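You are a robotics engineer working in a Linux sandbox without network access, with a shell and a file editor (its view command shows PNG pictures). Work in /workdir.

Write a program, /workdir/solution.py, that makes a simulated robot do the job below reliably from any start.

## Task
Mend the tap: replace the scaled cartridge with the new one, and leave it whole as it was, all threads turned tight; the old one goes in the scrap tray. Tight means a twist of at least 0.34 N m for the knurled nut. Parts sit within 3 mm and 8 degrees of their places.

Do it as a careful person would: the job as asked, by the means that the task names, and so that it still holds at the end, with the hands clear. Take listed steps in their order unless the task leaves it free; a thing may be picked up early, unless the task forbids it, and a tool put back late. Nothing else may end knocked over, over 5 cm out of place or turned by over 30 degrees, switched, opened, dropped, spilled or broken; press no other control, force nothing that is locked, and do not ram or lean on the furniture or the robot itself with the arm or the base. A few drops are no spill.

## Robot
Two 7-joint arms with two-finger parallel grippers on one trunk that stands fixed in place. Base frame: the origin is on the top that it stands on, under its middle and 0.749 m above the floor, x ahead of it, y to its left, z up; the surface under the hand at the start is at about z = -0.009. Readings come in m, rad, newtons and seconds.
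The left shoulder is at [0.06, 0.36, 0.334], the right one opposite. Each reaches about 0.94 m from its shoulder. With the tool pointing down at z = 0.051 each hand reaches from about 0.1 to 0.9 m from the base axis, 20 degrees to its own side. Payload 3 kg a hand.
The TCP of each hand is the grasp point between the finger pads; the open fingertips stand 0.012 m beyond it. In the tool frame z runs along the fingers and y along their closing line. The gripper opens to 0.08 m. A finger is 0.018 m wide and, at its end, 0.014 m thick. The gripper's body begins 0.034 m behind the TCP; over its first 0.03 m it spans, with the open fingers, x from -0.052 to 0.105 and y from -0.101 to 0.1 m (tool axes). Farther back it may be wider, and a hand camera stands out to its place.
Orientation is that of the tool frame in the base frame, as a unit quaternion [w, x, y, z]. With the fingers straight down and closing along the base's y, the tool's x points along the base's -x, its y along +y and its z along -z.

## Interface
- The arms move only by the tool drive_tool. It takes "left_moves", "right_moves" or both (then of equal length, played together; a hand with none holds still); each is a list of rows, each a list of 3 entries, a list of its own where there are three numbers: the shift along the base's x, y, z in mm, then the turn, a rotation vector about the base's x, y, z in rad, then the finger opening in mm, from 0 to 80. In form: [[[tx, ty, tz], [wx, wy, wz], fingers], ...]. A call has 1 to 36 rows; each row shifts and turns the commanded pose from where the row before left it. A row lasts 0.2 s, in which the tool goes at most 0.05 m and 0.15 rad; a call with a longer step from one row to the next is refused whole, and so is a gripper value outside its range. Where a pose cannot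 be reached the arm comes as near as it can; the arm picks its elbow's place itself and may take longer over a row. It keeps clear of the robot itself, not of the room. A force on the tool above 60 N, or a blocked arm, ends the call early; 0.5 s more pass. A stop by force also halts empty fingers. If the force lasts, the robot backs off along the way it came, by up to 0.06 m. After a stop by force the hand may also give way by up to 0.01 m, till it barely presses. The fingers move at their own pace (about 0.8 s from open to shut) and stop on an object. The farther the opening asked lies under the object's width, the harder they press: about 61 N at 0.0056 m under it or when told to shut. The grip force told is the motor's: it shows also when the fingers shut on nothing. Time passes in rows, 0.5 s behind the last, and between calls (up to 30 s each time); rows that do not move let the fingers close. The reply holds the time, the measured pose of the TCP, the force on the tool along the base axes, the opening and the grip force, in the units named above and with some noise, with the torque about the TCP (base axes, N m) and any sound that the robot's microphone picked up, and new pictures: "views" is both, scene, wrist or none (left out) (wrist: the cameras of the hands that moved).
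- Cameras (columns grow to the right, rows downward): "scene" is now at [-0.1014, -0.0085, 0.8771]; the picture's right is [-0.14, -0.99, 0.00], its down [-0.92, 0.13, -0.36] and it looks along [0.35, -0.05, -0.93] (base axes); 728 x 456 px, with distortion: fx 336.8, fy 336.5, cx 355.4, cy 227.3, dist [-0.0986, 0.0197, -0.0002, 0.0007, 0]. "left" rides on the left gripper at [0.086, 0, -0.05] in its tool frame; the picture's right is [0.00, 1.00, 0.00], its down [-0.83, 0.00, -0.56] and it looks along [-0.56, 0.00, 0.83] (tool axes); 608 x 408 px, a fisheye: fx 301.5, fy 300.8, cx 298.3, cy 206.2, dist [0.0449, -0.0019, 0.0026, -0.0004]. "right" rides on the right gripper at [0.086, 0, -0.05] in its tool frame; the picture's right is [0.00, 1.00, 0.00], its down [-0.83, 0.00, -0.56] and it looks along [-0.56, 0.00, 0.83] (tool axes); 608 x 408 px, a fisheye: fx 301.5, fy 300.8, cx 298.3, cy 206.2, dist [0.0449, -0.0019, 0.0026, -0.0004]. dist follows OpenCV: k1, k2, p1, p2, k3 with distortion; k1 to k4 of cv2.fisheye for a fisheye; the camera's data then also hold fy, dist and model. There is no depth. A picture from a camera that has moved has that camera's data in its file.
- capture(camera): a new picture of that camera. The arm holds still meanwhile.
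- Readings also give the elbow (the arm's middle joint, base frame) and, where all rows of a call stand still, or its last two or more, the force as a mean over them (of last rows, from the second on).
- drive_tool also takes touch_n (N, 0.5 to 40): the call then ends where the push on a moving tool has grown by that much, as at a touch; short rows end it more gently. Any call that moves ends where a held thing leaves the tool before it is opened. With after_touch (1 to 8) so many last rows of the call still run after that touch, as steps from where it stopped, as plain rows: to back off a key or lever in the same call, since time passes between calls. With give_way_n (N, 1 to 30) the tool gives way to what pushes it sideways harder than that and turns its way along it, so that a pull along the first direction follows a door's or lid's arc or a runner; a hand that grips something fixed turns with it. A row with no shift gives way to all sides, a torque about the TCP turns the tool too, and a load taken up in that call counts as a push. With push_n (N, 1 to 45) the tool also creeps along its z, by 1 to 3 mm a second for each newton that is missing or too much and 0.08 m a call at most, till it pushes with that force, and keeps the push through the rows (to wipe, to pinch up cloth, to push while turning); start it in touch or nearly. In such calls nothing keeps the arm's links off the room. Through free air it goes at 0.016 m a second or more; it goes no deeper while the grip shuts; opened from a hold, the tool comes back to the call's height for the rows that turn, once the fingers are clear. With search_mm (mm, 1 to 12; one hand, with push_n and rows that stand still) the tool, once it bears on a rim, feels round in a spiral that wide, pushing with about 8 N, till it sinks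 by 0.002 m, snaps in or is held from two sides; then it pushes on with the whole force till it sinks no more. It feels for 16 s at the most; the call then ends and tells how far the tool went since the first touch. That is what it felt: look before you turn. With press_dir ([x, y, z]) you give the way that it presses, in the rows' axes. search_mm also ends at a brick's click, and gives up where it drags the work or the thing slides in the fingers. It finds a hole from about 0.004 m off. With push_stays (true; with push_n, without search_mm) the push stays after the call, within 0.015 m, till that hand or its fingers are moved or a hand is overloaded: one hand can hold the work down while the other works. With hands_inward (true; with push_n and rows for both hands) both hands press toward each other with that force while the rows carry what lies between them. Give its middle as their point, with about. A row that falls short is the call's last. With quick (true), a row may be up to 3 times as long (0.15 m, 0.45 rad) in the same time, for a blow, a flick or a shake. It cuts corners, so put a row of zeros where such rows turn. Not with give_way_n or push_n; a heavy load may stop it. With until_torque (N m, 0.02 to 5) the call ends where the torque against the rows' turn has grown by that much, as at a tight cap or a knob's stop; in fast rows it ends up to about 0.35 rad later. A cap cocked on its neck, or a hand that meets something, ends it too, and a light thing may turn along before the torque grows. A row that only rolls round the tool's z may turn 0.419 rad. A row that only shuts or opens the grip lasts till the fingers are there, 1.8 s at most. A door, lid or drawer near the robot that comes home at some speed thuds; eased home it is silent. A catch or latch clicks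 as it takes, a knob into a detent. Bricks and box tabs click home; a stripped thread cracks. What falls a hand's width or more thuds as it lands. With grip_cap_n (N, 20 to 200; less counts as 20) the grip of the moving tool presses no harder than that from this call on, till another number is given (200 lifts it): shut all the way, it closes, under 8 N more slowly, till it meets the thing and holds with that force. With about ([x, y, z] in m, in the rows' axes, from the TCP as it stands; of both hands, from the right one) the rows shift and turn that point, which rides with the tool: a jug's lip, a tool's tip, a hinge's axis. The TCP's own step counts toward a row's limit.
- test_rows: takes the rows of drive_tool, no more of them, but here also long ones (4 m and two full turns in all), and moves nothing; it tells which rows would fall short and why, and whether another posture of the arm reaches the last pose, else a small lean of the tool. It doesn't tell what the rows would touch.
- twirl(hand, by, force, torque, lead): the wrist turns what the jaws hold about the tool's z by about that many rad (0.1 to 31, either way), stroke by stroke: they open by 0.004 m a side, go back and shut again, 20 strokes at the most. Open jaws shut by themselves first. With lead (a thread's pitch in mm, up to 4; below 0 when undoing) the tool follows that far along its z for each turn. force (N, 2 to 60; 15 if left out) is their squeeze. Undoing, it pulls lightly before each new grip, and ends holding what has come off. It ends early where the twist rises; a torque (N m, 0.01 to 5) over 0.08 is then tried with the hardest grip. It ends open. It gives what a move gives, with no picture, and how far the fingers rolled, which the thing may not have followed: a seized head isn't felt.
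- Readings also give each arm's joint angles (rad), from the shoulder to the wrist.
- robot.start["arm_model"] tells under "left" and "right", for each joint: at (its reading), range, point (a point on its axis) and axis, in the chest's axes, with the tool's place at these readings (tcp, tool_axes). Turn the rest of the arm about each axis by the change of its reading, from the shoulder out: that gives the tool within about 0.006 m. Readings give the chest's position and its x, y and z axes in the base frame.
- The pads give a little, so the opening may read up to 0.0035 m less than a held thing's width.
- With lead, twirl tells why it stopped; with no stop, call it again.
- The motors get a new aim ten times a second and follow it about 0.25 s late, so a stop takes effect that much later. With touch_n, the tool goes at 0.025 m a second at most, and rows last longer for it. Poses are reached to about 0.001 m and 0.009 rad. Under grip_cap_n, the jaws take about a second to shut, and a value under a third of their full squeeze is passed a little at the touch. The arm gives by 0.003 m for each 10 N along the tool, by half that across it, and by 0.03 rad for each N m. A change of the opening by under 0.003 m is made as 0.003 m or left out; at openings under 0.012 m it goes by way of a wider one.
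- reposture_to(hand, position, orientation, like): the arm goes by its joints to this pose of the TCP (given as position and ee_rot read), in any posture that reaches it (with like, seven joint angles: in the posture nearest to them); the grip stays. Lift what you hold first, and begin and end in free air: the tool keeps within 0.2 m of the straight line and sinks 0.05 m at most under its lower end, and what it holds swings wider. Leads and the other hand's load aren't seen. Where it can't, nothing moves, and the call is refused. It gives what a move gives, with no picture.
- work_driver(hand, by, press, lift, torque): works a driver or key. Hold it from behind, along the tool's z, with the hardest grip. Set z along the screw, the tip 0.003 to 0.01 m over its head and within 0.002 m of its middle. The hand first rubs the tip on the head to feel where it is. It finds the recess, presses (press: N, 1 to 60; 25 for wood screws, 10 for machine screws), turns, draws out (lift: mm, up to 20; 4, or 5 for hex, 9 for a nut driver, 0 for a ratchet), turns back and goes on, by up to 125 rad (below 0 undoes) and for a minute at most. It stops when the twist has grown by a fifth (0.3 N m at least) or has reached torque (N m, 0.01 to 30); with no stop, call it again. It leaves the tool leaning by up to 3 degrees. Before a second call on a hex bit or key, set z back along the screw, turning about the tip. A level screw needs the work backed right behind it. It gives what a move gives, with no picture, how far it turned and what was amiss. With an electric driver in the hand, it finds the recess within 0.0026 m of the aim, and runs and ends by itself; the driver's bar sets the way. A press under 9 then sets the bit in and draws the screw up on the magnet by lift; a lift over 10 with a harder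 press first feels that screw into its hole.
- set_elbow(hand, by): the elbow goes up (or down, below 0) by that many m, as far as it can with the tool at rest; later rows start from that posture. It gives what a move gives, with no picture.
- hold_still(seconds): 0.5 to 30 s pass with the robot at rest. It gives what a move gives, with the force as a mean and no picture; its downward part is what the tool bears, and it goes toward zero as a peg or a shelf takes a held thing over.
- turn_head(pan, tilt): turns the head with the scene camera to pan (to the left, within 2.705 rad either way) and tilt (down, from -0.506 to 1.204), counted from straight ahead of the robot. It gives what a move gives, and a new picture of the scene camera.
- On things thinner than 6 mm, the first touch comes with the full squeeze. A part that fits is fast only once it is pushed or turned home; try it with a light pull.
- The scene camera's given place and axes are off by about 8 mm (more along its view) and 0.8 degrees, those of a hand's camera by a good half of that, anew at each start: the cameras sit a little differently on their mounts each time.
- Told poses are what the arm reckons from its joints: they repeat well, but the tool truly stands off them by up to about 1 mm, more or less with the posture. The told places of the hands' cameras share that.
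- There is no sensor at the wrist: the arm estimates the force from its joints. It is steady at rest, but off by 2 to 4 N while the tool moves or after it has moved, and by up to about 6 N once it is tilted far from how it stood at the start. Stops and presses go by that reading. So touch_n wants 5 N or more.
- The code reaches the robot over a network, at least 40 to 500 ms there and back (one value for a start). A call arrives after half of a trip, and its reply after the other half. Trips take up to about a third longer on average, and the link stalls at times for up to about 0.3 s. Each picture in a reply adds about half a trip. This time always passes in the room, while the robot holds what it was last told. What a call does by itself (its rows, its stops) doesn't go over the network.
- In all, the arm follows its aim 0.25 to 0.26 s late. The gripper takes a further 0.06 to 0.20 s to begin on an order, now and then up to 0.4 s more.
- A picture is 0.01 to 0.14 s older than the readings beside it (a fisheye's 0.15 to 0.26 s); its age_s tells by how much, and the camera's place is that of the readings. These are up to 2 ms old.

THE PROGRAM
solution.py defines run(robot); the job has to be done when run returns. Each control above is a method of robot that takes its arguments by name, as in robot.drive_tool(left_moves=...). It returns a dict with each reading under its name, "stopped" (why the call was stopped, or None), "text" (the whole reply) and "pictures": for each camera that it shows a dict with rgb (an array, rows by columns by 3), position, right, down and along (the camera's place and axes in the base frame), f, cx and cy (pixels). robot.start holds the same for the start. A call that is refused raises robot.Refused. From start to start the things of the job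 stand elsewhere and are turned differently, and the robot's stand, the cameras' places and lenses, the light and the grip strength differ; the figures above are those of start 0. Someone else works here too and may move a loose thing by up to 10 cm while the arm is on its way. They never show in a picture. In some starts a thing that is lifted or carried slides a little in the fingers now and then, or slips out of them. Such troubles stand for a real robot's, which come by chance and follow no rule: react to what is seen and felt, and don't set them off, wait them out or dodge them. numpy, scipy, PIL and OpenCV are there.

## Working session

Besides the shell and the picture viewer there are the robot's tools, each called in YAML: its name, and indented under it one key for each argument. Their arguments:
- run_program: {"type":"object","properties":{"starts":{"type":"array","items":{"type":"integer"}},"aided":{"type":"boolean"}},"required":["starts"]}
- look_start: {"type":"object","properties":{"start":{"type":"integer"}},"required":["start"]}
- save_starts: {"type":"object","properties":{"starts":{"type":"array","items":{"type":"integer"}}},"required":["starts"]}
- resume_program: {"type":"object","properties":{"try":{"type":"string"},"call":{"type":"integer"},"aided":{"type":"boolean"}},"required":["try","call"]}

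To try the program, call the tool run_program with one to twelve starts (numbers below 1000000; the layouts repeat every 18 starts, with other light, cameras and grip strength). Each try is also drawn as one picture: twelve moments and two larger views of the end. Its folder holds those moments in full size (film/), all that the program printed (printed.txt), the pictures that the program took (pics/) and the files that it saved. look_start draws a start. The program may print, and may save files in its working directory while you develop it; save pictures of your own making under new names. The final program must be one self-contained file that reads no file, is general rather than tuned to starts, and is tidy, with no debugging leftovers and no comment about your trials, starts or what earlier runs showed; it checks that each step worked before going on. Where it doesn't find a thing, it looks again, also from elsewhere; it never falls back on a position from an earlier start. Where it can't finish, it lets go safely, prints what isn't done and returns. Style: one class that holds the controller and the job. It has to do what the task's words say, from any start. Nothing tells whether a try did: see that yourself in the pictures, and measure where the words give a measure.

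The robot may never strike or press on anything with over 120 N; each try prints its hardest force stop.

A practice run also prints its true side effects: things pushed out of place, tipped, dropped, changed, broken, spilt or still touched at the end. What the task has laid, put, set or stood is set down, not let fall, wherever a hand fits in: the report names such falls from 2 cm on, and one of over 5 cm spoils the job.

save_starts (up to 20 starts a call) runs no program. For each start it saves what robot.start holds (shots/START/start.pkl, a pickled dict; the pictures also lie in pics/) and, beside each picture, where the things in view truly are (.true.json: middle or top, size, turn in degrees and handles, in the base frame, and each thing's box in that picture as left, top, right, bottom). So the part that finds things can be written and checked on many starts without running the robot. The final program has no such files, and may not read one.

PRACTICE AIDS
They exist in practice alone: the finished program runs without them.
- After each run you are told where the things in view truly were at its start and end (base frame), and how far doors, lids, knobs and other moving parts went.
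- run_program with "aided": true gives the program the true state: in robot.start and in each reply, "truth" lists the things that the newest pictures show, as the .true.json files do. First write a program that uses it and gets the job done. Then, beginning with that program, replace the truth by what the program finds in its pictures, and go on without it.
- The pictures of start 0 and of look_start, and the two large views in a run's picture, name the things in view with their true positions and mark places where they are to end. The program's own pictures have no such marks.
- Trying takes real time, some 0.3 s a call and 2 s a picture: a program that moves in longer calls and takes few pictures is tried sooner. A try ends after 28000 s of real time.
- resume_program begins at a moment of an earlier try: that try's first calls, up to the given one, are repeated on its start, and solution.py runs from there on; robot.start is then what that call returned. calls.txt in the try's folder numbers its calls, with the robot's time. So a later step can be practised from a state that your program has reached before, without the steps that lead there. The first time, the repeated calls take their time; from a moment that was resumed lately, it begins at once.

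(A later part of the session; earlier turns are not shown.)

run_program:
  starts: [118,119,120,121,122,123,124,125,126,127,128,129]
  aided: true

```text
start 118: the program ran to its end; ended at 758 s after 321 calls; force stops 0; side effects: none; picture: runs/066_start118/film.png
truly, at the start (base frame, m): new cartridge middle [0.28, 0.182, 0.036], turned 8.0 degrees; tap lever middle [0.269, 0.036, 0.158], turned -80.0 degrees; dome cover middle [0.263, 0.071, 0.116], turned -80.0 degrees; scrap top [0.25, -0.212, 0.0], turned -51.0 degrees; mixer tap leaflet middle [0.616, -0.024, 0.132], turned -64.0 degrees
truly, at the end (base frame, m): new cartridge middle [0.263, 0.07, 0.122], turned -80.0 degrees; tap lever middle [0.269, 0.036, 0.158], turned -80.0 degrees; dome cover middle [0.263, 0.071, 0.116], turned -80.0 degrees; scaled cartridge middle [0.243, -0.208, 0.04], turned -40.0 degrees; scrap top [0.25, -0.212, 0.0], turned -51.0 degrees; scrap tray middle [0.25, -0.212, 0.009], turned -51.0 degrees; mixer tap leaflet middle [0.616, -0.024, 0.132], turned -64.0 degrees
The nut bears 1.04 N m
cpu 52 s, pictures 49

start 119: the program ran to its end; ended at 782 s after 308 calls; force stops 0; side effects: none; picture: runs/066_start119/film.png
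truly, at the start (base frame, m): new cartridge middle [0.318, 0.234, 0.036], turned 9.0 degrees; tap lever middle [0.232, 0.086, 0.155], turned -86.0 degrees; dome cover middle [0.23, 0.12, 0.114], turned -86.0 degrees; scrap top [0.209, -0.193, 0.001], turned -105.0 degrees; mixer tap leaflet middle [0.492, 0.173, 0.131], turned -86.0 degrees
truly, at the end (base frame, m): new cartridge middle [0.23, 0.12, 0.119], turned 96.0 degrees; tap lever middle [0.233, 0.086, 0.155], turned -84.0 degrees; dome cover middle [0.23, 0.12, 0.114], turned -87.0 degrees; scaled cartridge middle [0.203, -0.187, 0.04], turned -100.0 degrees; scrap top [0.209, -0.193, 0.001], turned -105.0 degrees; mixer tap leaflet middle [0.492, 0.173, 0.131], turned -86.0 degrees
The nut bears 0.76 N m
cpu 53 s, pictures 50

start 120: the program ran to its end; ended at 665 s after 301 calls; force stops 0; side effects: none; picture: runs/066_start120/film.png
truly, at the start (base frame, m): new cartridge middle [0.196, 0.177, 0.034], turned 42.0 degrees; tap lever middle [0.265, -0.001, 0.155], turned -91.0 degrees; dome cover middle [0.265, 0.034, 0.113], turned -91.0 degrees; scrap top [0.295, -0.147, -0.001], turned -68.0 degrees; mixer tap leaflet middle [0.557, -0.111, 0.122], turned -70.0 degrees
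truly, at the end (base frame, m): tap lever middle [0.266, -0.001, 0.155], turned -90.0 degrees; dome cover middle [0.265, 0.034, 0.113], turned -92.0 degrees; scaled cartridge middle [0.291, -0.143, 0.038], turned -100.0 degrees; scrap top [0.295, -0.147, -0.001], turned -68.0 degrees; scrap tray middle [0.295, -0.147, 0.008], turned -68.0 degrees; mixer tap leaflet middle [0.557, -0.111, 0.122], turned -70.0 degrees
The nut bears 0.83 N m
cpu 55 s, pictures 50

start 121: the program ran to its end; ended at 653 s after 286 calls; force stops 0; side effects: none; picture: runs/066_start121/film.png
truly, at the start (base frame, m): new cartridge middle [0.353, -0.048, 0.035], turned 175.0 degrees; tap lever middle [0.249, -0.023, 0.155], turned -94.0 degrees; dome cover middle [0.251, 0.012, 0.114], turned -94.0 degrees; scrap top [0.272, -0.143, -0.001], turned -97.0 degrees; mixer tap leaflet middle [0.511, 0.027, 0.123], turned -102.0 degrees; scrap tray middle [0.272, -0.143, 0.009], turned -97.0 degrees
truly, at the end (base frame, m): new cartridge middle [0.252, 0.012, 0.119], turned -94.0 degrees; tap lever middle [0.249, -0.023, 0.155], turned -94.0 degrees; dome cover middle [0.251, 0.012, 0.114], turned -94.0 degrees; scaled cartridge middle [0.265, -0.141, 0.039], turned -80.0 degrees; scrap top [0.273, -0.142, -0.001], turned -97.0 degrees; mixer tap leaflet middle [0.511, 0.027, 0.123], turned -102.0 degrees; scrap tray middle [0.273, -0.142, 0.009], turned -97.0 degrees
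The nut bears 1.14 N m
cpu 55 s, pictures 51

start 122: the program ran to its end; ended at 724 s after 327 calls; force stops 0; side effects: none; picture: runs/066_start122/film.png
truly, at the start (base frame, m): new cartridge middle [0.441, 0.164, 0.042], turned -113.0 degrees; tap lever middle [0.264, 0.039, 0.172], turned -100.0 degrees; dome cover middle [0.271, 0.076, 0.127], turned -100.0 degrees; scrap top [0.298, -0.189, 0.003], turned -65.0 degrees; mixer tap leaflet middle [0.595, -0.047, 0.141], turned -106.0 degrees; scrap tray middle [0.298, -0.189, 0.013], turned -65.0 degrees
truly, at the end (base frame, m): new cartridge middle [0.271, 0.076, 0.133], turned -99.0 degrees; tap lever middle [0.265, 0.039, 0.172], turned -99.0 degrees; dome cover middle [0.271, 0.076, 0.127], turned -98.0 degrees; scaled cartridge middle [0.288, -0.183, 0.046], turned -120.0 degrees; scrap top [0.298, -0.189, 0.003], turned -65.0 degrees; mixer tap leaflet middle [0.595, -0.047, 0.141], turned -106.0 degrees; scrap tray middle [0.298, -0.189, 0.013], turned -65.0 degrees
Trouble* 306 set_down>carry_over>travel heard: thud
Trouble: the knurled nut slipped out of the fingers
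The nut bears 1.06 N m
cpu 62 s, pictures 52

start 123: the program ran to its end; ended at 666 s after 320 calls; force stops 0; side effects: none; picture: runs/066_start123/film.png
truly, at the start (base frame, m): new cartridge middle [0.277, 0.119, 0.04], turned -94.0 degrees; tap lever middle [0.244, -0.03, 0.163], turned -96.0 degrees; dome cover middle [0.247, 0.005, 0.121], turned -96.0 degrees; scrap top [0.249, -0.196, 0.003], turned -69.0 degrees; mixer tap leaflet middle [0.483, -0.078, 0.132], turned -99.0 degrees
truly, at the end (base frame, m): new cartridge middle [0.247, 0.005, 0.126], turned -96.0 degrees; tap lever middle [0.243, -0.03, 0.163], turned -96.0 degrees; dome cover middle [0.247, 0.005, 0.121], turned -97.0 degrees; scaled cartridge middle [0.249, -0.197, 0.043], turned -160.0 degrees; scrap top [0.249, -0.196, 0.003], turned -69.0 degrees; mixer tap leaflet middle [0.483, -0.078, 0.132], turned -99.0 degrees; scrap tray middle [0.249, -0.196, 0.012], turned -69.0 degrees
Trouble: things stand otherwise than thought where the old cartridge was to go
The nut bears 1.03 N m
cpu 68 s, pictures 52

start 124: the program ran to its end; ended at 727 s after 368 calls; force stops 1, the hardest at 60 N; side effects: none; picture: runs/066_start124/film.png
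truly, at the start (base frame, m): new cartridge middle [0.216, 0.104, 0.036], turned -27.0 degrees; tap lever middle [0.244, -0.063, 0.163], turned -100.0 degrees; dome cover middle [0.251, -0.027, 0.119], turned -100.0 degrees; scrap top [0.258, -0.282, -0.002], turned -131.0 degrees; mixer tap leaflet middle [0.56, -0.182, 0.125], turned -108.0 degrees; scrap tray middle [0.258, -0.282, 0.007], turned -131.0 degrees
truly, at the end (base frame, m): tap lever middle [0.244, -0.063, 0.163], turned -100.0 degrees; dome cover middle [0.251, -0.027, 0.119], turned -100.0 degrees; scaled cartridge middle [0.267, -0.292, 0.04], turned -180.0 degrees; scrap top [0.258, -0.282, -0.002], turned -131.0 degrees; scrap tray middle [0.258, -0.282, 0.007], turned -131.0 degrees; mixer tap leaflet middle [0.56, -0.182, 0.125], turned -108.0 degrees
Trouble: the old cartridge has turned too far in the fingers
Trouble* 478 insert stopped in row 2 : the force on the tool passed its limit at 60 N (the readings are from a
The nut bears 1.13 N m
cpu 78 s, pictures 51

start 125: the program ran to its end; ended at 962 s after 346 calls; force stops 2, the hardest at 71 N; side effects: none; picture: runs/066_start125/film.png
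truly, at the start (base frame, m): new cartridge middle [0.321, -0.13, 0.038], turned -159.0 degrees; tap lever middle [0.23, -0.067, 0.158], turned -99.0 degrees; dome cover middle [0.236, -0.033, 0.117], turned -99.0 degrees; scrap top [0.093, -0.15, 0.003], turned -95.0 degrees; mixer tap leaflet middle [0.519, -0.075, 0.13], turned -88.0 degrees
truly, at the end (base frame, m): new cartridge middle [0.236, -0.033, 0.122], turned -98.0 degrees; tap lever middle [0.231, -0.067, 0.158], turned -98.0 degrees; dome cover middle [0.236, -0.033, 0.117], turned -100.0 degrees; scaled cartridge middle [0.096, -0.153, 0.042], turned -80.0 degrees; scrap top [0.093, -0.15, 0.003], turned -95.0 degrees; mixer tap leaflet middle [0.519, -0.075, 0.13], turned -88.0 degrees; scrap tray middle [0.093, -0.15, 0.013], turned -95.0 degrees
Trouble* 422 set_down>lower>move stopped in row 16 : the force on the tool passed its limit at 60 N (the readi
Trouble* 535 insert>lower>move stopped in row 36 : the force on the tool passed its limit at 71 N (the reading
The nut bears 1.07 N m
Trouble* 823 insert>carry_over>travel heard: thud
Trouble: the lever slipped out of the fingers
Trouble: the lever needs another grip
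cpu 82 s, pictures 56

start 126: the program ran to its end; ended at 846 s after 324 calls; force stops 0; side effects: none; picture: runs/066_start126/film.png
truly, at the start (base frame, m): new cartridge middle [0.149, 0.172, 0.029], turned -23.0 degrees; tap lever middle [0.199, 0.005, 0.146], turned -85.0 degrees; dome cover middle [0.195, 0.039, 0.106], turned -85.0 degrees; scrap top [0.284, -0.26, -0.005], turned -102.0 degrees; mixer tap leaflet middle [0.381, 0.116, 0.132], turned -81.0 degrees
truly, at the end (base frame, m): new cartridge middle [0.196, 0.039, 0.111], turned -85.0 degrees; tap lever middle [0.198, 0.005, 0.146], turned -85.0 degrees; dome cover middle [0.195, 0.039, 0.106], turned -86.0 degrees; scaled cartridge middle [0.274, -0.26, 0.033], turned -120.0 degrees; scrap top [0.284, -0.26, -0.005], turned -102.0 degrees; mixer tap leaflet middle [0.381, 0.116, 0.132], turned -81.0 degrees
The nut bears 1.05 N m
cpu 52 s, pictures 50

start 127: the program ran to its end; ended at 685 s after 314 calls; force stops 0; side effects: none; picture: runs/066_start127/film.png
truly, at the start (base frame, m): new cartridge middle [0.193, 0.189, 0.029], turned 167.0 degrees; tap lever middle [0.263, 0.049, 0.147], turned -99.0 degrees; dome cover middle [0.269, 0.082, 0.106], turned -99.0 degrees; scrap top [0.203, -0.19, -0.005], turned -98.0 degrees; mixer tap leaflet middle [0.597, 0.141, 0.121], turned -86.0 degrees
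truly, at the end (base frame, m): new cartridge middle [0.269, 0.082, 0.111], turned -99.0 degrees; tap lever middle [0.263, 0.049, 0.147], turned -99.0 degrees; dome cover middle [0.269, 0.082, 0.106], turned -101.0 degrees; scaled cartridge middle [0.2, -0.188, 0.033], turned -100.0 degrees; scrap top [0.203, -0.19, -0.005], turned -98.0 degrees; mixer tap leaflet middle [0.597, 0.141, 0.121], turned -86.0 degrees; scrap tray middle [0.203, -0.19, 0.004], turned -98.0 degrees
Trouble: the dome cover slipped out of the fingers
The nut bears 0.80 N m
cpu 58 s, pictures 51

start 128: the program ran to its end; ended at 714 s after 314 calls; force stops 0; side effects: none; picture: runs/066_start128/film.png
truly, at the start (base frame, m): new cartridge middle [0.249, 0.232, 0.036], turned 142.0 degrees; tap lever middle [0.236, 0.026, 0.164], turned -82.0 degrees; dome cover middle [0.231, 0.063, 0.12], turned -82.0 degrees; scrap top [0.221, -0.162, -0.002], turned -111.0 degrees; mixer tap leaflet middle [0.507, 0.044, 0.135], turned -73.0 degrees
truly, at the end (base frame, m): new cartridge middle [0.231, 0.063, 0.126], turned 98.0 degrees; tap lever middle [0.236, 0.026, 0.165], turned -82.0 degrees; dome cover middle [0.231, 0.063, 0.12], turned -82.0 degrees; scaled cartridge middle [0.215, -0.159, 0.04], turned -100.0 degrees; scrap top [0.221, -0.162, -0.002], turned -111.0 degrees; mixer tap leaflet middle [0.507, 0.044, 0.135], turned -73.0 degrees; scrap tray middle [0.221, -0.162, 0.008], turned -111.0 degrees
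The nut bears 1.07 N m
cpu 53 s, pictures 49

start 129: the program ran to its end; ended at 756 s after 336 calls; force stops 0; side effects: none; picture: runs/066_start129/film.png
truly, at the start (base frame, m): new cartridge middle [0.172, 0.089, 0.038], turned -75.0 degrees; tap lever middle [0.26, 0.081, 0.158], turned -105.0 degrees; dome cover middle [0.269, 0.115, 0.116], turned -105.0 degrees; scrap top [0.159, -0.18, 0.002], turned -127.0 degrees; mixer tap leaflet middle [0.492, 0.125, 0.14], turned -107.0 degrees
truly, at the end (base frame, m): new cartridge middle [0.269, 0.115, 0.122], turned 76.0 degrees; tap lever middle [0.26, 0.081, 0.158], turned -104.0 degrees; dome cover middle [0.268, 0.115, 0.116], turned -107.0 degrees; scaled cartridge middle [0.16, -0.175, 0.042], turned -100.0 degrees; scrap top [0.159, -0.18, 0.002], turned -127.0 degrees; mixer tap leaflet middle [0.492, 0.125, 0.14], turned -107.0 degrees
The nut bears 1.20 N m
cpu 60 s, pictures 50
```

```bash
cd /workdir && ./mk final && wc -l solution.py && python3 -c "import ast;ast.parse(open('solution.py').read())" && grep -n "open(\|pickle\|truth\|imwrite\|savez\|log(" solution.py | head -20; grep -n "^class \|^def run" solution.py; diff -r src /tmp/src_066 && echo same
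```

```text
1643 build/plain.py
1643 solution.py
369:    red, green, blue = np.moveaxis(np.log(smooth + 25), -1, 0)
798:class TapMender:
1642:def run(robot):
same
```

run_program:
  starts: [130,131,132,133,134,135,136,137,138,139,140,141]

```text
start 130: the program ran to its end; ended at 744 s after 317 calls; force stops 0; side effects: none; picture: runs/067_start130/film.png
truly, at the start (base frame, m): new cartridge middle [0.084, 0.171, 0.032], turned 148.0 degrees; tap lever middle [0.255, 0.117, 0.151], turned -82.0 degrees; dome cover middle [0.25, 0.151, 0.11], turned -82.0 degrees; scrap top [0.17, -0.087, -0.004], turned -115.0 degrees; mixer tap leaflet middle [0.544, 0.267, 0.126], turned -64.0 degrees
truly, at the end (base frame, m): tap lever middle [0.255, 0.117, 0.151], turned -80.0 degrees; dome cover middle [0.25, 0.151, 0.11], turned -82.0 degrees; scaled cartridge middle [0.167, -0.092, 0.035], turned -80.0 degrees; scrap top [0.17, -0.088, -0.004], turned -115.0 degrees; mixer tap leaflet middle [0.544, 0.267, 0.126], turned -64.0 degrees; scrap tray middle [0.17, -0.088, 0.006], turned -115.0 degrees
Done: find and measure the tap
Done: take the lever off
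Done: take the dome cover off
Done: measure the open tap
Done: take the stop ring off
Done: take the knurled nut off
Done: put the old cartridge in the scrap tray
Done: put the new cartridge in
The nut bears 1.07 N m
Done: screw the knurled nut tight
Done: put the stop ring on
Done: press the dome cover on
Done: put the lever on
Done: take the hand clear

start 131: the program ran to its end; ended at 714 s after 300 calls; force stops 0; side effects: none; picture: runs/067_start131/film.png
truly, at the start (base frame, m): new cartridge middle [0.242, 0.225, 0.038], turned -68.0 degrees; tap lever middle [0.255, 0.058, 0.16], turned -88.0 degrees; dome cover middle [0.253, 0.093, 0.118], turned -88.0 degrees; scrap top [0.265, -0.113, 0.001], turned -92.0 degrees; mixer tap leaflet middle [0.547, -0.025, 0.126], turned -74.0 degrees
truly, at the end (base frame, m): new cartridge middle [0.253, 0.093, 0.124], turned -87.0 degrees; tap lever middle [0.255, 0.058, 0.161], turned -87.0 degrees; dome cover middle [0.253, 0.093, 0.118], turned -89.0 degrees; scaled cartridge middle [0.264, -0.116, 0.042], turned -100.0 degrees; scrap top [0.265, -0.113, 0.001], turned -92.0 degrees; scrap tray middle [0.265, -0.113, 0.011], turned -92.0 degrees; mixer tap leaflet middle [0.547, -0.025, 0.126], turned -74.0 degrees
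Done: find and measure the tap
Done: take the lever off
Done: take the dome cover off
Done: measure the open tap
Done: take the stop ring off
Done: take the knurled nut off
Done: put the old cartridge in the scrap tray
Done: put the new cartridge in
The nut bears 1.09 N m
Done: screw the knurled nut tight
Done: put the stop ring on
Done: press the dome cover on
Done: put the lever on
Done: take the hand clear

start 132: the program ran to its end; ended at 799 s after 410 calls; force stops 0; side effects: none; picture: runs/067_start132/film.png
truly, at the start (base frame, m): new cartridge middle [0.105, 0.221, 0.037], turned -12.0 degrees; tap lever middle [0.247, 0.014, 0.154], turned -85.0 degrees; dome cover middle [0.244, 0.048, 0.113], turned -85.0 degrees; scrap top [0.359, -0.157, 0.003], turned -101.0 degrees; mixer tap leaflet middle [0.531, -0.01, 0.138], turned -84.0 degrees
truly, at the end (base frame, m): tap lever middle [0.246, 0.015, 0.154], turned -86.0 degrees; dome cover middle [0.244, 0.048, 0.113], turned -86.0 degrees; scaled cartridge middle [0.349, -0.156, 0.041], turned -120.0 degrees; scrap top [0.359, -0.156, 0.003], turned -101.0 degrees; mixer tap leaflet middle [0.531, -0.01, 0.138], turned -84.0 degrees; scrap tray middle [0.359, -0.156, 0.013], turned -101.0 degrees
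Done: find and measure the tap
Done: take the lever off
Done: take the dome cover off
Done: measure the open tap
Done: take the stop ring off
Done: take the knurled nut off
Done: put the old cartridge in the scrap tray
Trouble: the new cartridge needs another grip
Done: put the new cartridge in
The nut bears 1.13 N m
Done: screw the knurled nut tight
Done: put the stop ring on
Done: press the dome cover on
Done: put the lever on
Done: take the hand clear

start 133: the program ran to its end; ended at 810 s after 317 calls; force stops 0; side effects: none; picture: runs/067_start133/film.png
truly, at the start (base frame, m): new cartridge middle [0.324, 0.289, 0.03], turned -94.0 degrees; tap lever middle [0.254, 0.043, 0.153], turned -92.0 degrees; dome cover middle [0.255, 0.078, 0.111], turned -92.0 degrees; scrap top [0.167, -0.11, -0.006], turned -122.0 degrees; mixer tap leaflet middle [0.529, 0.001, 0.124], turned -82.0 degrees
truly, at the end (base frame, m): new cartridge middle [0.256, 0.078, 0.116], turned -91.0 degrees; tap lever middle [0.255, 0.043, 0.153], turned -91.0 degrees; dome cover middle [0.255, 0.078, 0.111], turned -94.0 degrees; scaled cartridge middle [0.164, -0.107, 0.034], turned -80.0 degrees; scrap top [0.167, -0.11, -0.006], turned -122.0 degrees; mixer tap leaflet middle [0.529, 0.001, 0.124], turned -82.0 degrees; scrap tray middle [0.167, -0.11, 0.003], turned -122.0 degrees
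Done: find and measure the tap
Done: take the lever off
Done: take the dome cover off
Done: measure the open tap
Done: take the stop ring off
Done: take the knurled nut off
Done: put the old cartridge in the scrap tray
Done: put the new cartridge in
The nut bears 1.24 N m
Done: screw the knurled nut tight
Done: put the stop ring on
Done: press the dome cover on
Done: put the lever on
Done: take the hand clear

start 134: the program ran to its end; ended at 776 s after 349 calls; force stops 0; side effects: none; picture: runs/067_start134/film.png
truly, at the start (base frame, m): new cartridge middle [0.112, 0.085, 0.037], turned 61.0 degrees; tap lever middle [0.236, -0.027, 0.161], turned -105.0 degrees; dome cover middle [0.245, 0.008, 0.118], turned -105.0 degrees; scrap top [0.087, -0.159, 0.0], turned -76.0 degrees; mixer tap leaflet middle [0.495, -0.163, 0.122], turned -109.0 degrees
truly, at the end (base frame, m): tap lever middle [0.237, -0.027, 0.161], turned -103.0 degrees; dome cover middle [0.245, 0.008, 0.118], turned -112.0 degrees; scaled cartridge middle [0.089, -0.155, 0.041], turned -80.0 degrees; scrap top [0.087, -0.159, 0.0], turned -76.0 degrees; mixer tap leaflet middle [0.495, -0.163, 0.122], turned -109.0 degrees; scrap tray middle [0.087, -0.159, 0.01], turned -76.0 degrees
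Done: find and measure the tap
Done: take the lever off
Trouble: the dome cover slipped out of the fingers
Done: take the dome cover off
Done: measure the open tap
Done: take the stop ring off
Trouble: the knurled nut slipped out of the fingers
Trouble: the hand could not get at the knurled nut
Done: take the knurled nut off
Done: put the old cartridge in the scrap tray
Done: put the new cartridge in
The nut bears 0.94 N m
Done: screw the knurled nut tight
Done: put the stop ring on
Done: press the dome cover on
Done: put the lever on
Done: take the hand clear

start 135: the program ran to its end; ended at 748 s after 324 calls; force stops 0; side effects: none; picture: runs/067_start135/film.png
truly, at the start (base frame, m): new cartridge middle [0.27, 0.258, 0.035], turned 139.0 degrees; tap lever middle [0.253, 0.091, 0.155], turned -87.0 degrees; dome cover middle [0.252, 0.126, 0.114], turned -87.0 degrees; scrap top [0.233, -0.179, -0.001], turned -102.0 degrees; mixer tap leaflet middle [0.475, 0.131, 0.133], turned -94.0 degrees
truly, at the end (base frame, m): new cartridge middle [0.252, 0.126, 0.119], turned 92.0 degrees; tap lever middle [0.253, 0.091, 0.155], turned -88.0 degrees; dome cover middle [0.252, 0.126, 0.114], turned -87.0 degrees; scaled cartridge middle [0.233, -0.176, 0.039], turned -20.0 degrees; scrap top [0.233, -0.179, -0.001], turned -102.0 degrees; mixer tap leaflet middle [0.475, 0.131, 0.133], turned -94.0 degrees
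Done: find and measure the tap
Done: take the lever off
Done: take the dome cover off
Done: measure the open tap
Done: take the stop ring off
Done: take the knurled nut off
Done: put the old cartridge in the scrap tray
Done: put the new cartridge in
The nut bears 1.26 N m
Done: screw the knurled nut tight
Done: put the stop ring on
Done: press the dome cover on
Done: put the lever on
Done: take the hand clear

start 136: the program ran to its end; ended at 751 s after 347 calls; force stops 0; side effects: none; picture: runs/067_start136/film.png
truly, at the start (base frame, m): new cartridge middle [0.28, 0.182, 0.036], turned 8.0 degrees; tap lever middle [0.269, 0.036, 0.158], turned -80.0 degrees; dome cover middle [0.263, 0.071, 0.116], turned -80.0 degrees; scrap top [0.25, -0.212, 0.0], turned -51.0 degrees; mixer tap leaflet middle [0.616, -0.024, 0.132], turned -64.0 degrees
truly, at the end (base frame, m): new cartridge middle [0.263, 0.071, 0.122], turned -80.0 degrees; tap lever middle [0.269, 0.036, 0.158], turned -80.0 degrees; dome cover middle [0.263, 0.071, 0.116], turned -87.0 degrees; scaled cartridge middle [0.248, -0.213, 0.04], turned -120.0 degrees; scrap top [0.25, -0.212, 0.0], turned -51.0 degrees; scrap tray middle [0.25, -0.212, 0.009], turned -51.0 degrees; mixer tap leaflet middle [0.616, -0.024, 0.132], turned -64.0 degrees
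Done: find and measure the tap
Done: take the lever off
Done: take the dome cover off
Done: measure the open tap
Done: take the stop ring off
Done: take the knurled nut off
Done: put the old cartridge in the scrap tray
Done: put the new cartridge in
Trouble: the knurled nut slipped out of the fingers
The nut bears 1.14 N m
Done: screw the knurled nut tight
Done: put the stop ring on
Done: press the dome cover on
Done: put the lever on
Done: take the hand clear

start 137: the program ran to its end; ended at 733 s after 322 calls; force stops 0; side effects: none; picture: runs/067_start137/film.png
truly, at the start (base frame, m): new cartridge middle [0.318, 0.234, 0.036], turned 9.0 degrees; tap lever middle [0.232, 0.086, 0.155], turned -86.0 degrees; dome cover middle [0.23, 0.12, 0.114], turned -86.0 degrees; scrap top [0.209, -0.193, 0.001], turned -105.0 degrees; mixer tap leaflet middle [0.492, 0.173, 0.131], turned -86.0 degrees
truly, at the end (base frame, m): new cartridge middle [0.23, 0.12, 0.119], turned 96.0 degrees; tap lever middle [0.233, 0.086, 0.155], turned -84.0 degrees; dome cover middle [0.23, 0.12, 0.114], turned -87.0 degrees; scaled cartridge middle [0.221, -0.191, 0.04], turned 20.0 degrees; scrap top [0.209, -0.193, 0.001], turned -105.0 degrees; mixer tap leaflet middle [0.492, 0.173, 0.131], turned -86.0 degrees
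Done: find and measure the tap
Done: take the lever off
Trouble: the dome cover slipped out of the fingers
Done: take the dome cover off
Done: measure the open tap
Done: take the stop ring off
Done: take the knurled nut off
Done: put the old cartridge in the scrap tray
Done: put the new cartridge in
The nut bears 1.05 N m
Done: screw the knurled nut tight
Done: put the stop ring on
Done: press the dome cover on
Done: put the lever on
Done: take the hand clear

start 138: the program ran to its end; ended at 709 s after 329 calls; force stops 0; side effects: none; picture: runs/067_start138/film.png
truly, at the start (base frame, m): new cartridge middle [0.196, 0.177, 0.034], turned 42.0 degrees; tap lever middle [0.265, -0.001, 0.155], turned -91.0 degrees; dome cover middle [0.265, 0.034, 0.113], turned -91.0 degrees; scrap top [0.295, -0.147, -0.001], turned -68.0 degrees; mixer tap leaflet middle [0.557, -0.111, 0.122], turned -70.0 degrees
truly, at the end (base frame, m): tap lever middle [0.265, -0.001, 0.155], turned -90.0 degrees; dome cover middle [0.265, 0.034, 0.113], turned -85.0 degrees; scaled cartridge middle [0.298, -0.147, 0.038], turned -120.0 degrees; scrap top [0.295, -0.147, -0.001], turned -68.0 degrees; scrap tray middle [0.295, -0.147, 0.008], turned -68.0 degrees; mixer tap leaflet middle [0.557, -0.111, 0.122], turned -70.0 degrees
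Done: find and measure the tap
Done: take the lever off
Done: take the dome cover off
Done: measure the open tap
Done: take the stop ring off
Done: take the knurled nut off
Done: put the old cartridge in the scrap tray
Done: put the new cartridge in
Trouble: the knurled nut slipped out of the fingers
The nut bears 1.27 N m
Done: screw the knurled nut tight
Done: put the stop ring on
Done: press the dome cover on
Done: put the lever on
Done: take the hand clear

start 139: the program ran to its end; ended at 668 s after 294 calls; force stops 0; side effects: none; picture: runs/067_start139/film.png
truly, at the start (base frame, m): new cartridge middle [0.353, -0.048, 0.035], turned 175.0 degrees; tap lever middle [0.249, -0.023, 0.155], turned -94.0 degrees; dome cover middle [0.251, 0.012, 0.114], turned -94.0 degrees; scrap top [0.272, -0.143, -0.001], turned -97.0 degrees; mixer tap leaflet middle [0.511, 0.027, 0.123], turned -102.0 degrees
truly, at the end (base frame, m): new cartridge middle [0.252, 0.012, 0.119], turned -95.0 degrees; tap lever middle [0.249, -0.023, 0.155], turned -95.0 degrees; dome cover middle [0.251, 0.012, 0.114], turned -94.0 degrees; scaled cartridge middle [0.265, -0.149, 0.039], turned -100.0 degrees; scrap top [0.272, -0.143, -0.001], turned -97.0 degrees; mixer tap leaflet middle [0.511, 0.027, 0.123], turned -102.0 degrees; scrap tray middle [0.272, -0.143, 0.009], turned -97.0 degrees
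Done: find and measure the tap
Done: take the lever off
Done: take the dome cover off
Done: measure the open tap
Done: take the stop ring off
Done: take the knurled nut off
Done: put the old cartridge in the scrap tray
Done: put the new cartridge in
The nut bears 1.04 N m
Done: screw the knurled nut tight
Done: put the stop ring on
Done: press the dome cover on
Done: put the lever on
Done: take the hand clear

start 140: the program ran to its end; ended at 675 s after 301 calls; force stops 0; side effects: none; picture: runs/067_start140/film.png
truly, at the start (base frame, m): new cartridge middle [0.441, 0.164, 0.042], turned -113.0 degrees; tap lever middle [0.264, 0.039, 0.172], turned -100.0 degrees; dome cover middle [0.271, 0.076, 0.127], turned -100.0 degrees; scrap top [0.298, -0.189, 0.003], turned -65.0 degrees; mixer tap leaflet middle [0.595, -0.047, 0.141], turned -106.0 degrees
truly, at the end (base frame, m): new cartridge middle [0.271, 0.076, 0.133], turned -101.0 degrees; tap lever middle [0.264, 0.039, 0.172], turned -101.0 degrees; dome cover middle [0.271, 0.076, 0.127], turned -100.0 degrees; scaled cartridge middle [0.296, -0.188, 0.046], turned -120.0 degrees; scrap top [0.298, -0.189, 0.003], turned -65.0 degrees; mixer tap leaflet middle [0.595, -0.047, 0.141], turned -106.0 degrees; scrap tray middle [0.298, -0.189, 0.013], turned -65.0 degrees
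Done: find and measure the tap
Done: take the lever off
Done: take the dome cover off
Done: measure the open tap
Done: take the stop ring off
Done: take the knurled nut off
Done: put the old cartridge in the scrap tray
Done: put the new cartridge in
The nut bears 1.16 N m
Done: screw the knurled nut tight
Done: put the stop ring on
Done: press the dome cover on
Done: put the lever on
Done: take the hand clear

start 141: the program ran to its end; ended at 927 s after 418 calls; force stops 1, the hardest at 60 N; side effects: none; picture: runs/067_start141/film.png
truly, at the start (base frame, m): new cartridge middle [0.277, 0.119, 0.04], turned -94.0 degrees; tap lever middle [0.244, -0.03, 0.163], turned -96.0 degrees; dome cover middle [0.247, 0.005, 0.121], turned -96.0 degrees; scrap top [0.249, -0.196, 0.003], turned -69.0 degrees; mixer tap leaflet middle [0.483, -0.078, 0.132], turned -99.0 degrees; scrap tray middle [0.249, -0.196, 0.012], turned -69.0 degrees
truly, at the end (base frame, m): new cartridge middle [0.247, 0.005, 0.126], turned -95.0 degrees; tap lever middle [0.244, -0.031, 0.163], turned -95.0 degrees; dome cover middle [0.247, 0.005, 0.121], turned -97.0 degrees; scaled cartridge middle [0.265, -0.209, 0.043], turned -100.0 degrees; scrap top [0.249, -0.196, 0.003], turned -69.0 degrees; mixer tap leaflet middle [0.483, -0.078, 0.132], turned -99.0 degrees; scrap tray middle [0.249, -0.196, 0.012], turned -69.0 degrees
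Done: find and measure the tap
Done: take the lever off
Done: take the dome cover off
Done: measure the open tap
Done: take the stop ring off
Done: take the knurled nut off
Trouble: things stand otherwise than thought where the old cartridge was to go
Done: put the old cartridge in the scrap tray
Done: put the new cartridge in
The nut bears 1.07 N m
Done: screw the knurled nut tight
Done: put the stop ring on
Done: press the dome cover on
Trouble: the lever clings to the fingers
Trouble: the lever clings to the fingers
Trouble: the lever stopped 16 mm over its seat
Trouble: the lever needs another grip
Done: put the lever on
Done: take the hand clear
```

View /workdir/runs/067_start141/film.png

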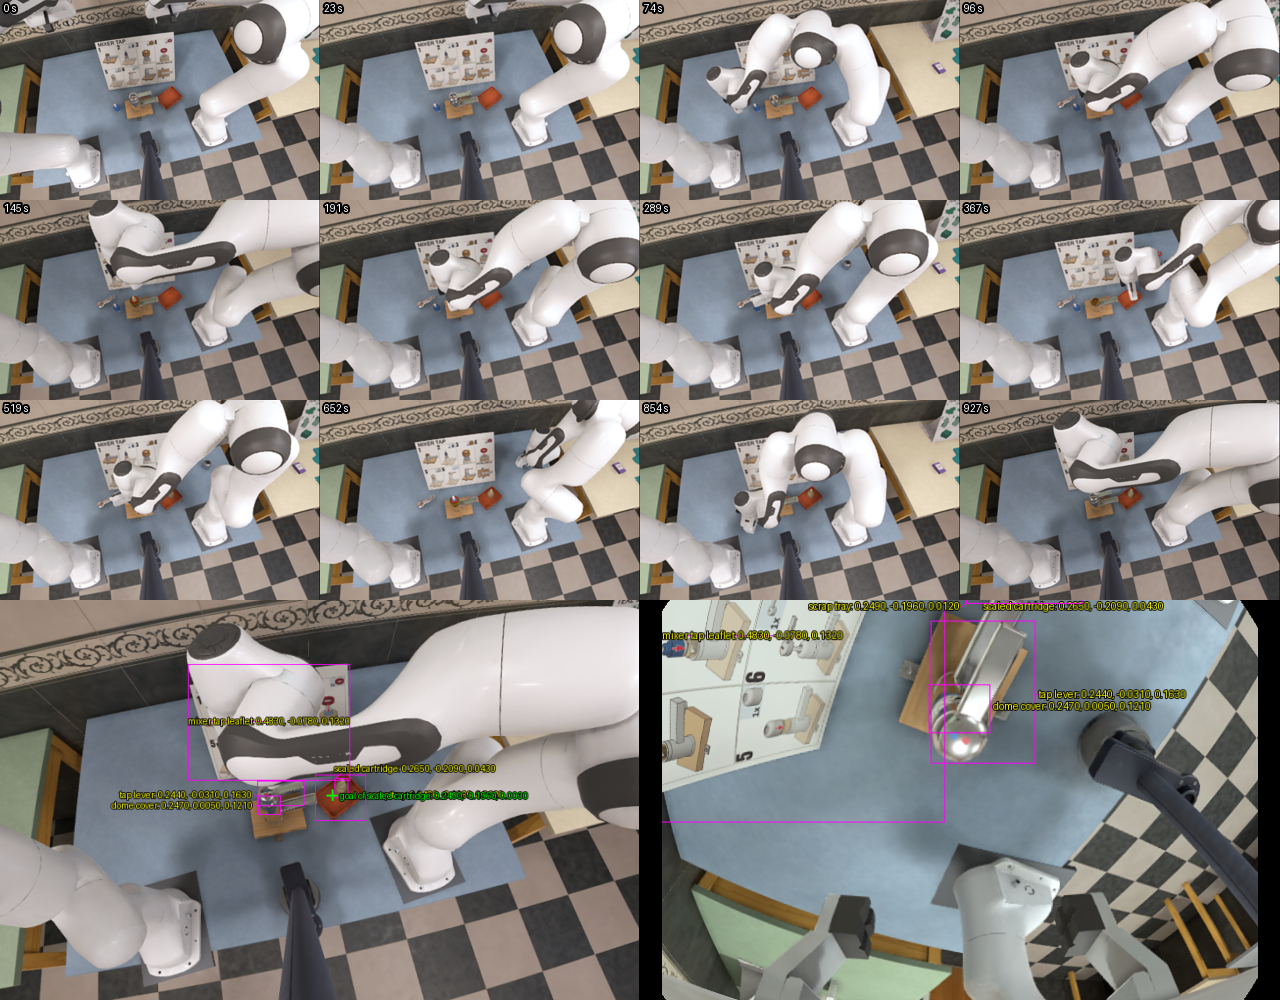

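View /workdir/runs/067_start134/film.png

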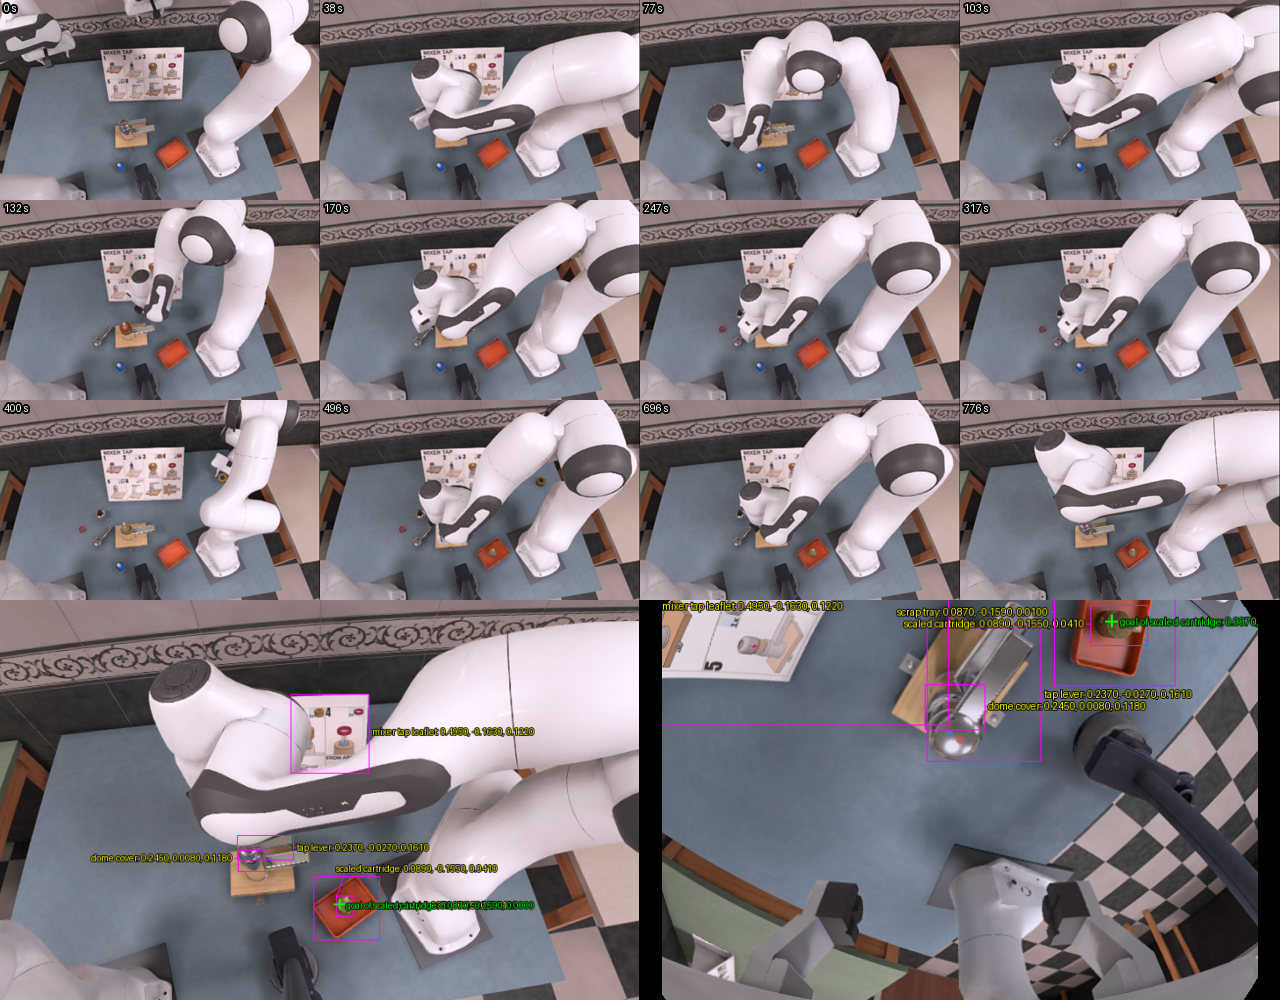

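```bash
cd /workdir && cp solution.py /tmp/final_067.py; ls runs/067_start141
```

```text
calls.txt
film
film.png
pics
printed.txt
solution.py
```

```bash
cd /workdir; cmp solution.py runs/067_start141/solution.py && echo identical; cat runs/067_start141/printed.txt | tail -12; grep -n -i "force\|stop" runs/067_start141/calls.txt | cut -c1-260 | tail -30; echo; sed -n 335,418p runs/067_start141/calls.txt | cut -c1-200
```

```text
identical
Done: put the old cartridge in the scrap tray
Done: put the new cartridge in
The nut bears 1.07 N m
Done: screw the knurled nut tight
Done: put the stop ring on
Done: press the dome cover on
Trouble: the lever clings to the fingers
Trouble: the lever clings to the fingers
Trouble: the lever stopped 16 mm over its seat
Trouble: the lever needs another grip
Done: put the lever on
Done: take the hand clear

335 752.5 s drive_tool
336 754.1 s drive_tool
337 755.4 s drive_tool
338 755.5 s test_rows
339 756.5 s drive_tool
340 757.3 s drive_tool
341 758.5 s drive_tool
342 761.2 s drive_tool
343 762.3 s drive_tool
344 763.4 s drive_tool
345 766.5 s drive_tool
346 767.7 s drive_tool
347 768.5 s drive_tool
348 775.0 s drive_tool
349 777.6 s drive_tool
350 779.6 s drive_tool
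351 780.4 s drive_tool
352 786.6 s drive_tool
353 789.5 s drive_tool
354 791.2 s drive_tool
355 792.0 s drive_tool
356 797.8 s drive_tool
357 800.6 s drive_tool
358 802.1 s drive_tool
359 802.9 s drive_tool
360 808.9 s drive_tool
361 811.5 s drive_tool
362 813.0 s drive_tool
363 813.9 s drive_tool
364 815.5 s drive_tool
365 816.5 s drive_tool
366 816.7 s test_rows
367 817.7 s drive_tool
368 818.5 s drive_tool
369 819.7 s drive_tool
370 822.3 s drive_tool
371 823.6 s drive_tool
372 824.7 s drive_tool
373 829.6 s drive_tool
374 830.6 s drive_tool
375 831.1 s test_rows
376 838.1 s drive_tool
377 838.9 s drive_tool
378 839.4 s test_rows
379 840.4 s drive_tool
380 843.4 s drive_tool
381 847.4 s drive_tool
382 848.8 s drive_tool
383 850.0 s drive_tool
384 850.8 s drive_tool
385 853.7 s drive_tool
386 856.3 s drive_tool
387 858.0 s drive_tool
388 858.9 s drive_tool
389 861.2 s drive_tool
390 863.8 s drive_tool
391 865.3 s drive_tool
392 866.1 s drive_tool
393 868.6 s drive_tool
394 871.2 s drive_tool
395 872.9 s drive_tool
396 873.7 s drive_tool
397 876.8 s drive_tool
398 877.7 s drive_tool
399 879.2 s test_rows
400 880.2 s drive_tool
401 881.1 s drive_tool
402 883.3 s drive_tool
403 887.7 s drive_tool
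404 889.6 s drive_tool
405 891.3 s drive_tool
406 892.3 s drive_tool
407 892.6 s test_rows
408 898.5 s drive_tool
409 899.3 s drive_tool
410 900.5 s drive_tool
411 904.7 s drive_tool
412 909.8 s drive_tool
413 910.8 s drive_tool
414 911.6 s drive_tool
415 919.0 s drive_tool
416 919.9 s drive_tool
417 925.4 s test_rows
418 927.0 s drive_tool
```

```bash
cd /workdir && grep -n -i -E "\b(run [0-9]|start [0-9]|trial|earlier run|debug|todo|xxx|aided|truth)\b" solution.py; grep -n "print(" solution.py; grep -n "^import\|^from" solution.py; python3 -m pyflakes solution.py 2>&1 | head; grep -n "#" solution.py | cut -c1-170 | head -70
```

```text
835:            print("Not done:", name)
843:                print("Trouble:", trouble)
845:                print("Done:", name)
1639:        print(f"The nut bears {twist:.2f} N m")
6:import itertools
7:from types import SimpleNamespace as Record
9:import cv2
10:import numpy as np
11:from scipy.spatial import KDTree
12:from scipy.spatial.transform import Rotation
python3.13: No module named pyflakes
17:# ---------------------------------------------------------------- poses
93:# ---------------------------------------------------------------- shapes
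228:# ---------------------------------------------------------------- the things
354:# ---------------------------------------------------------------- pictures
698:# ---------------------------------------------------------------- paths
796:# ---------------------------------------------------------------- the job
849:    # ------------------------------------------------------------ moving
992:    # ------------------------------------------------------------ measuring the tap
1081:    # ------------------------------------------------------------ finding the loose things
1210:    # ------------------------------------------------------------ handling
1546:    # ------------------------------------------------------------ the nut
```

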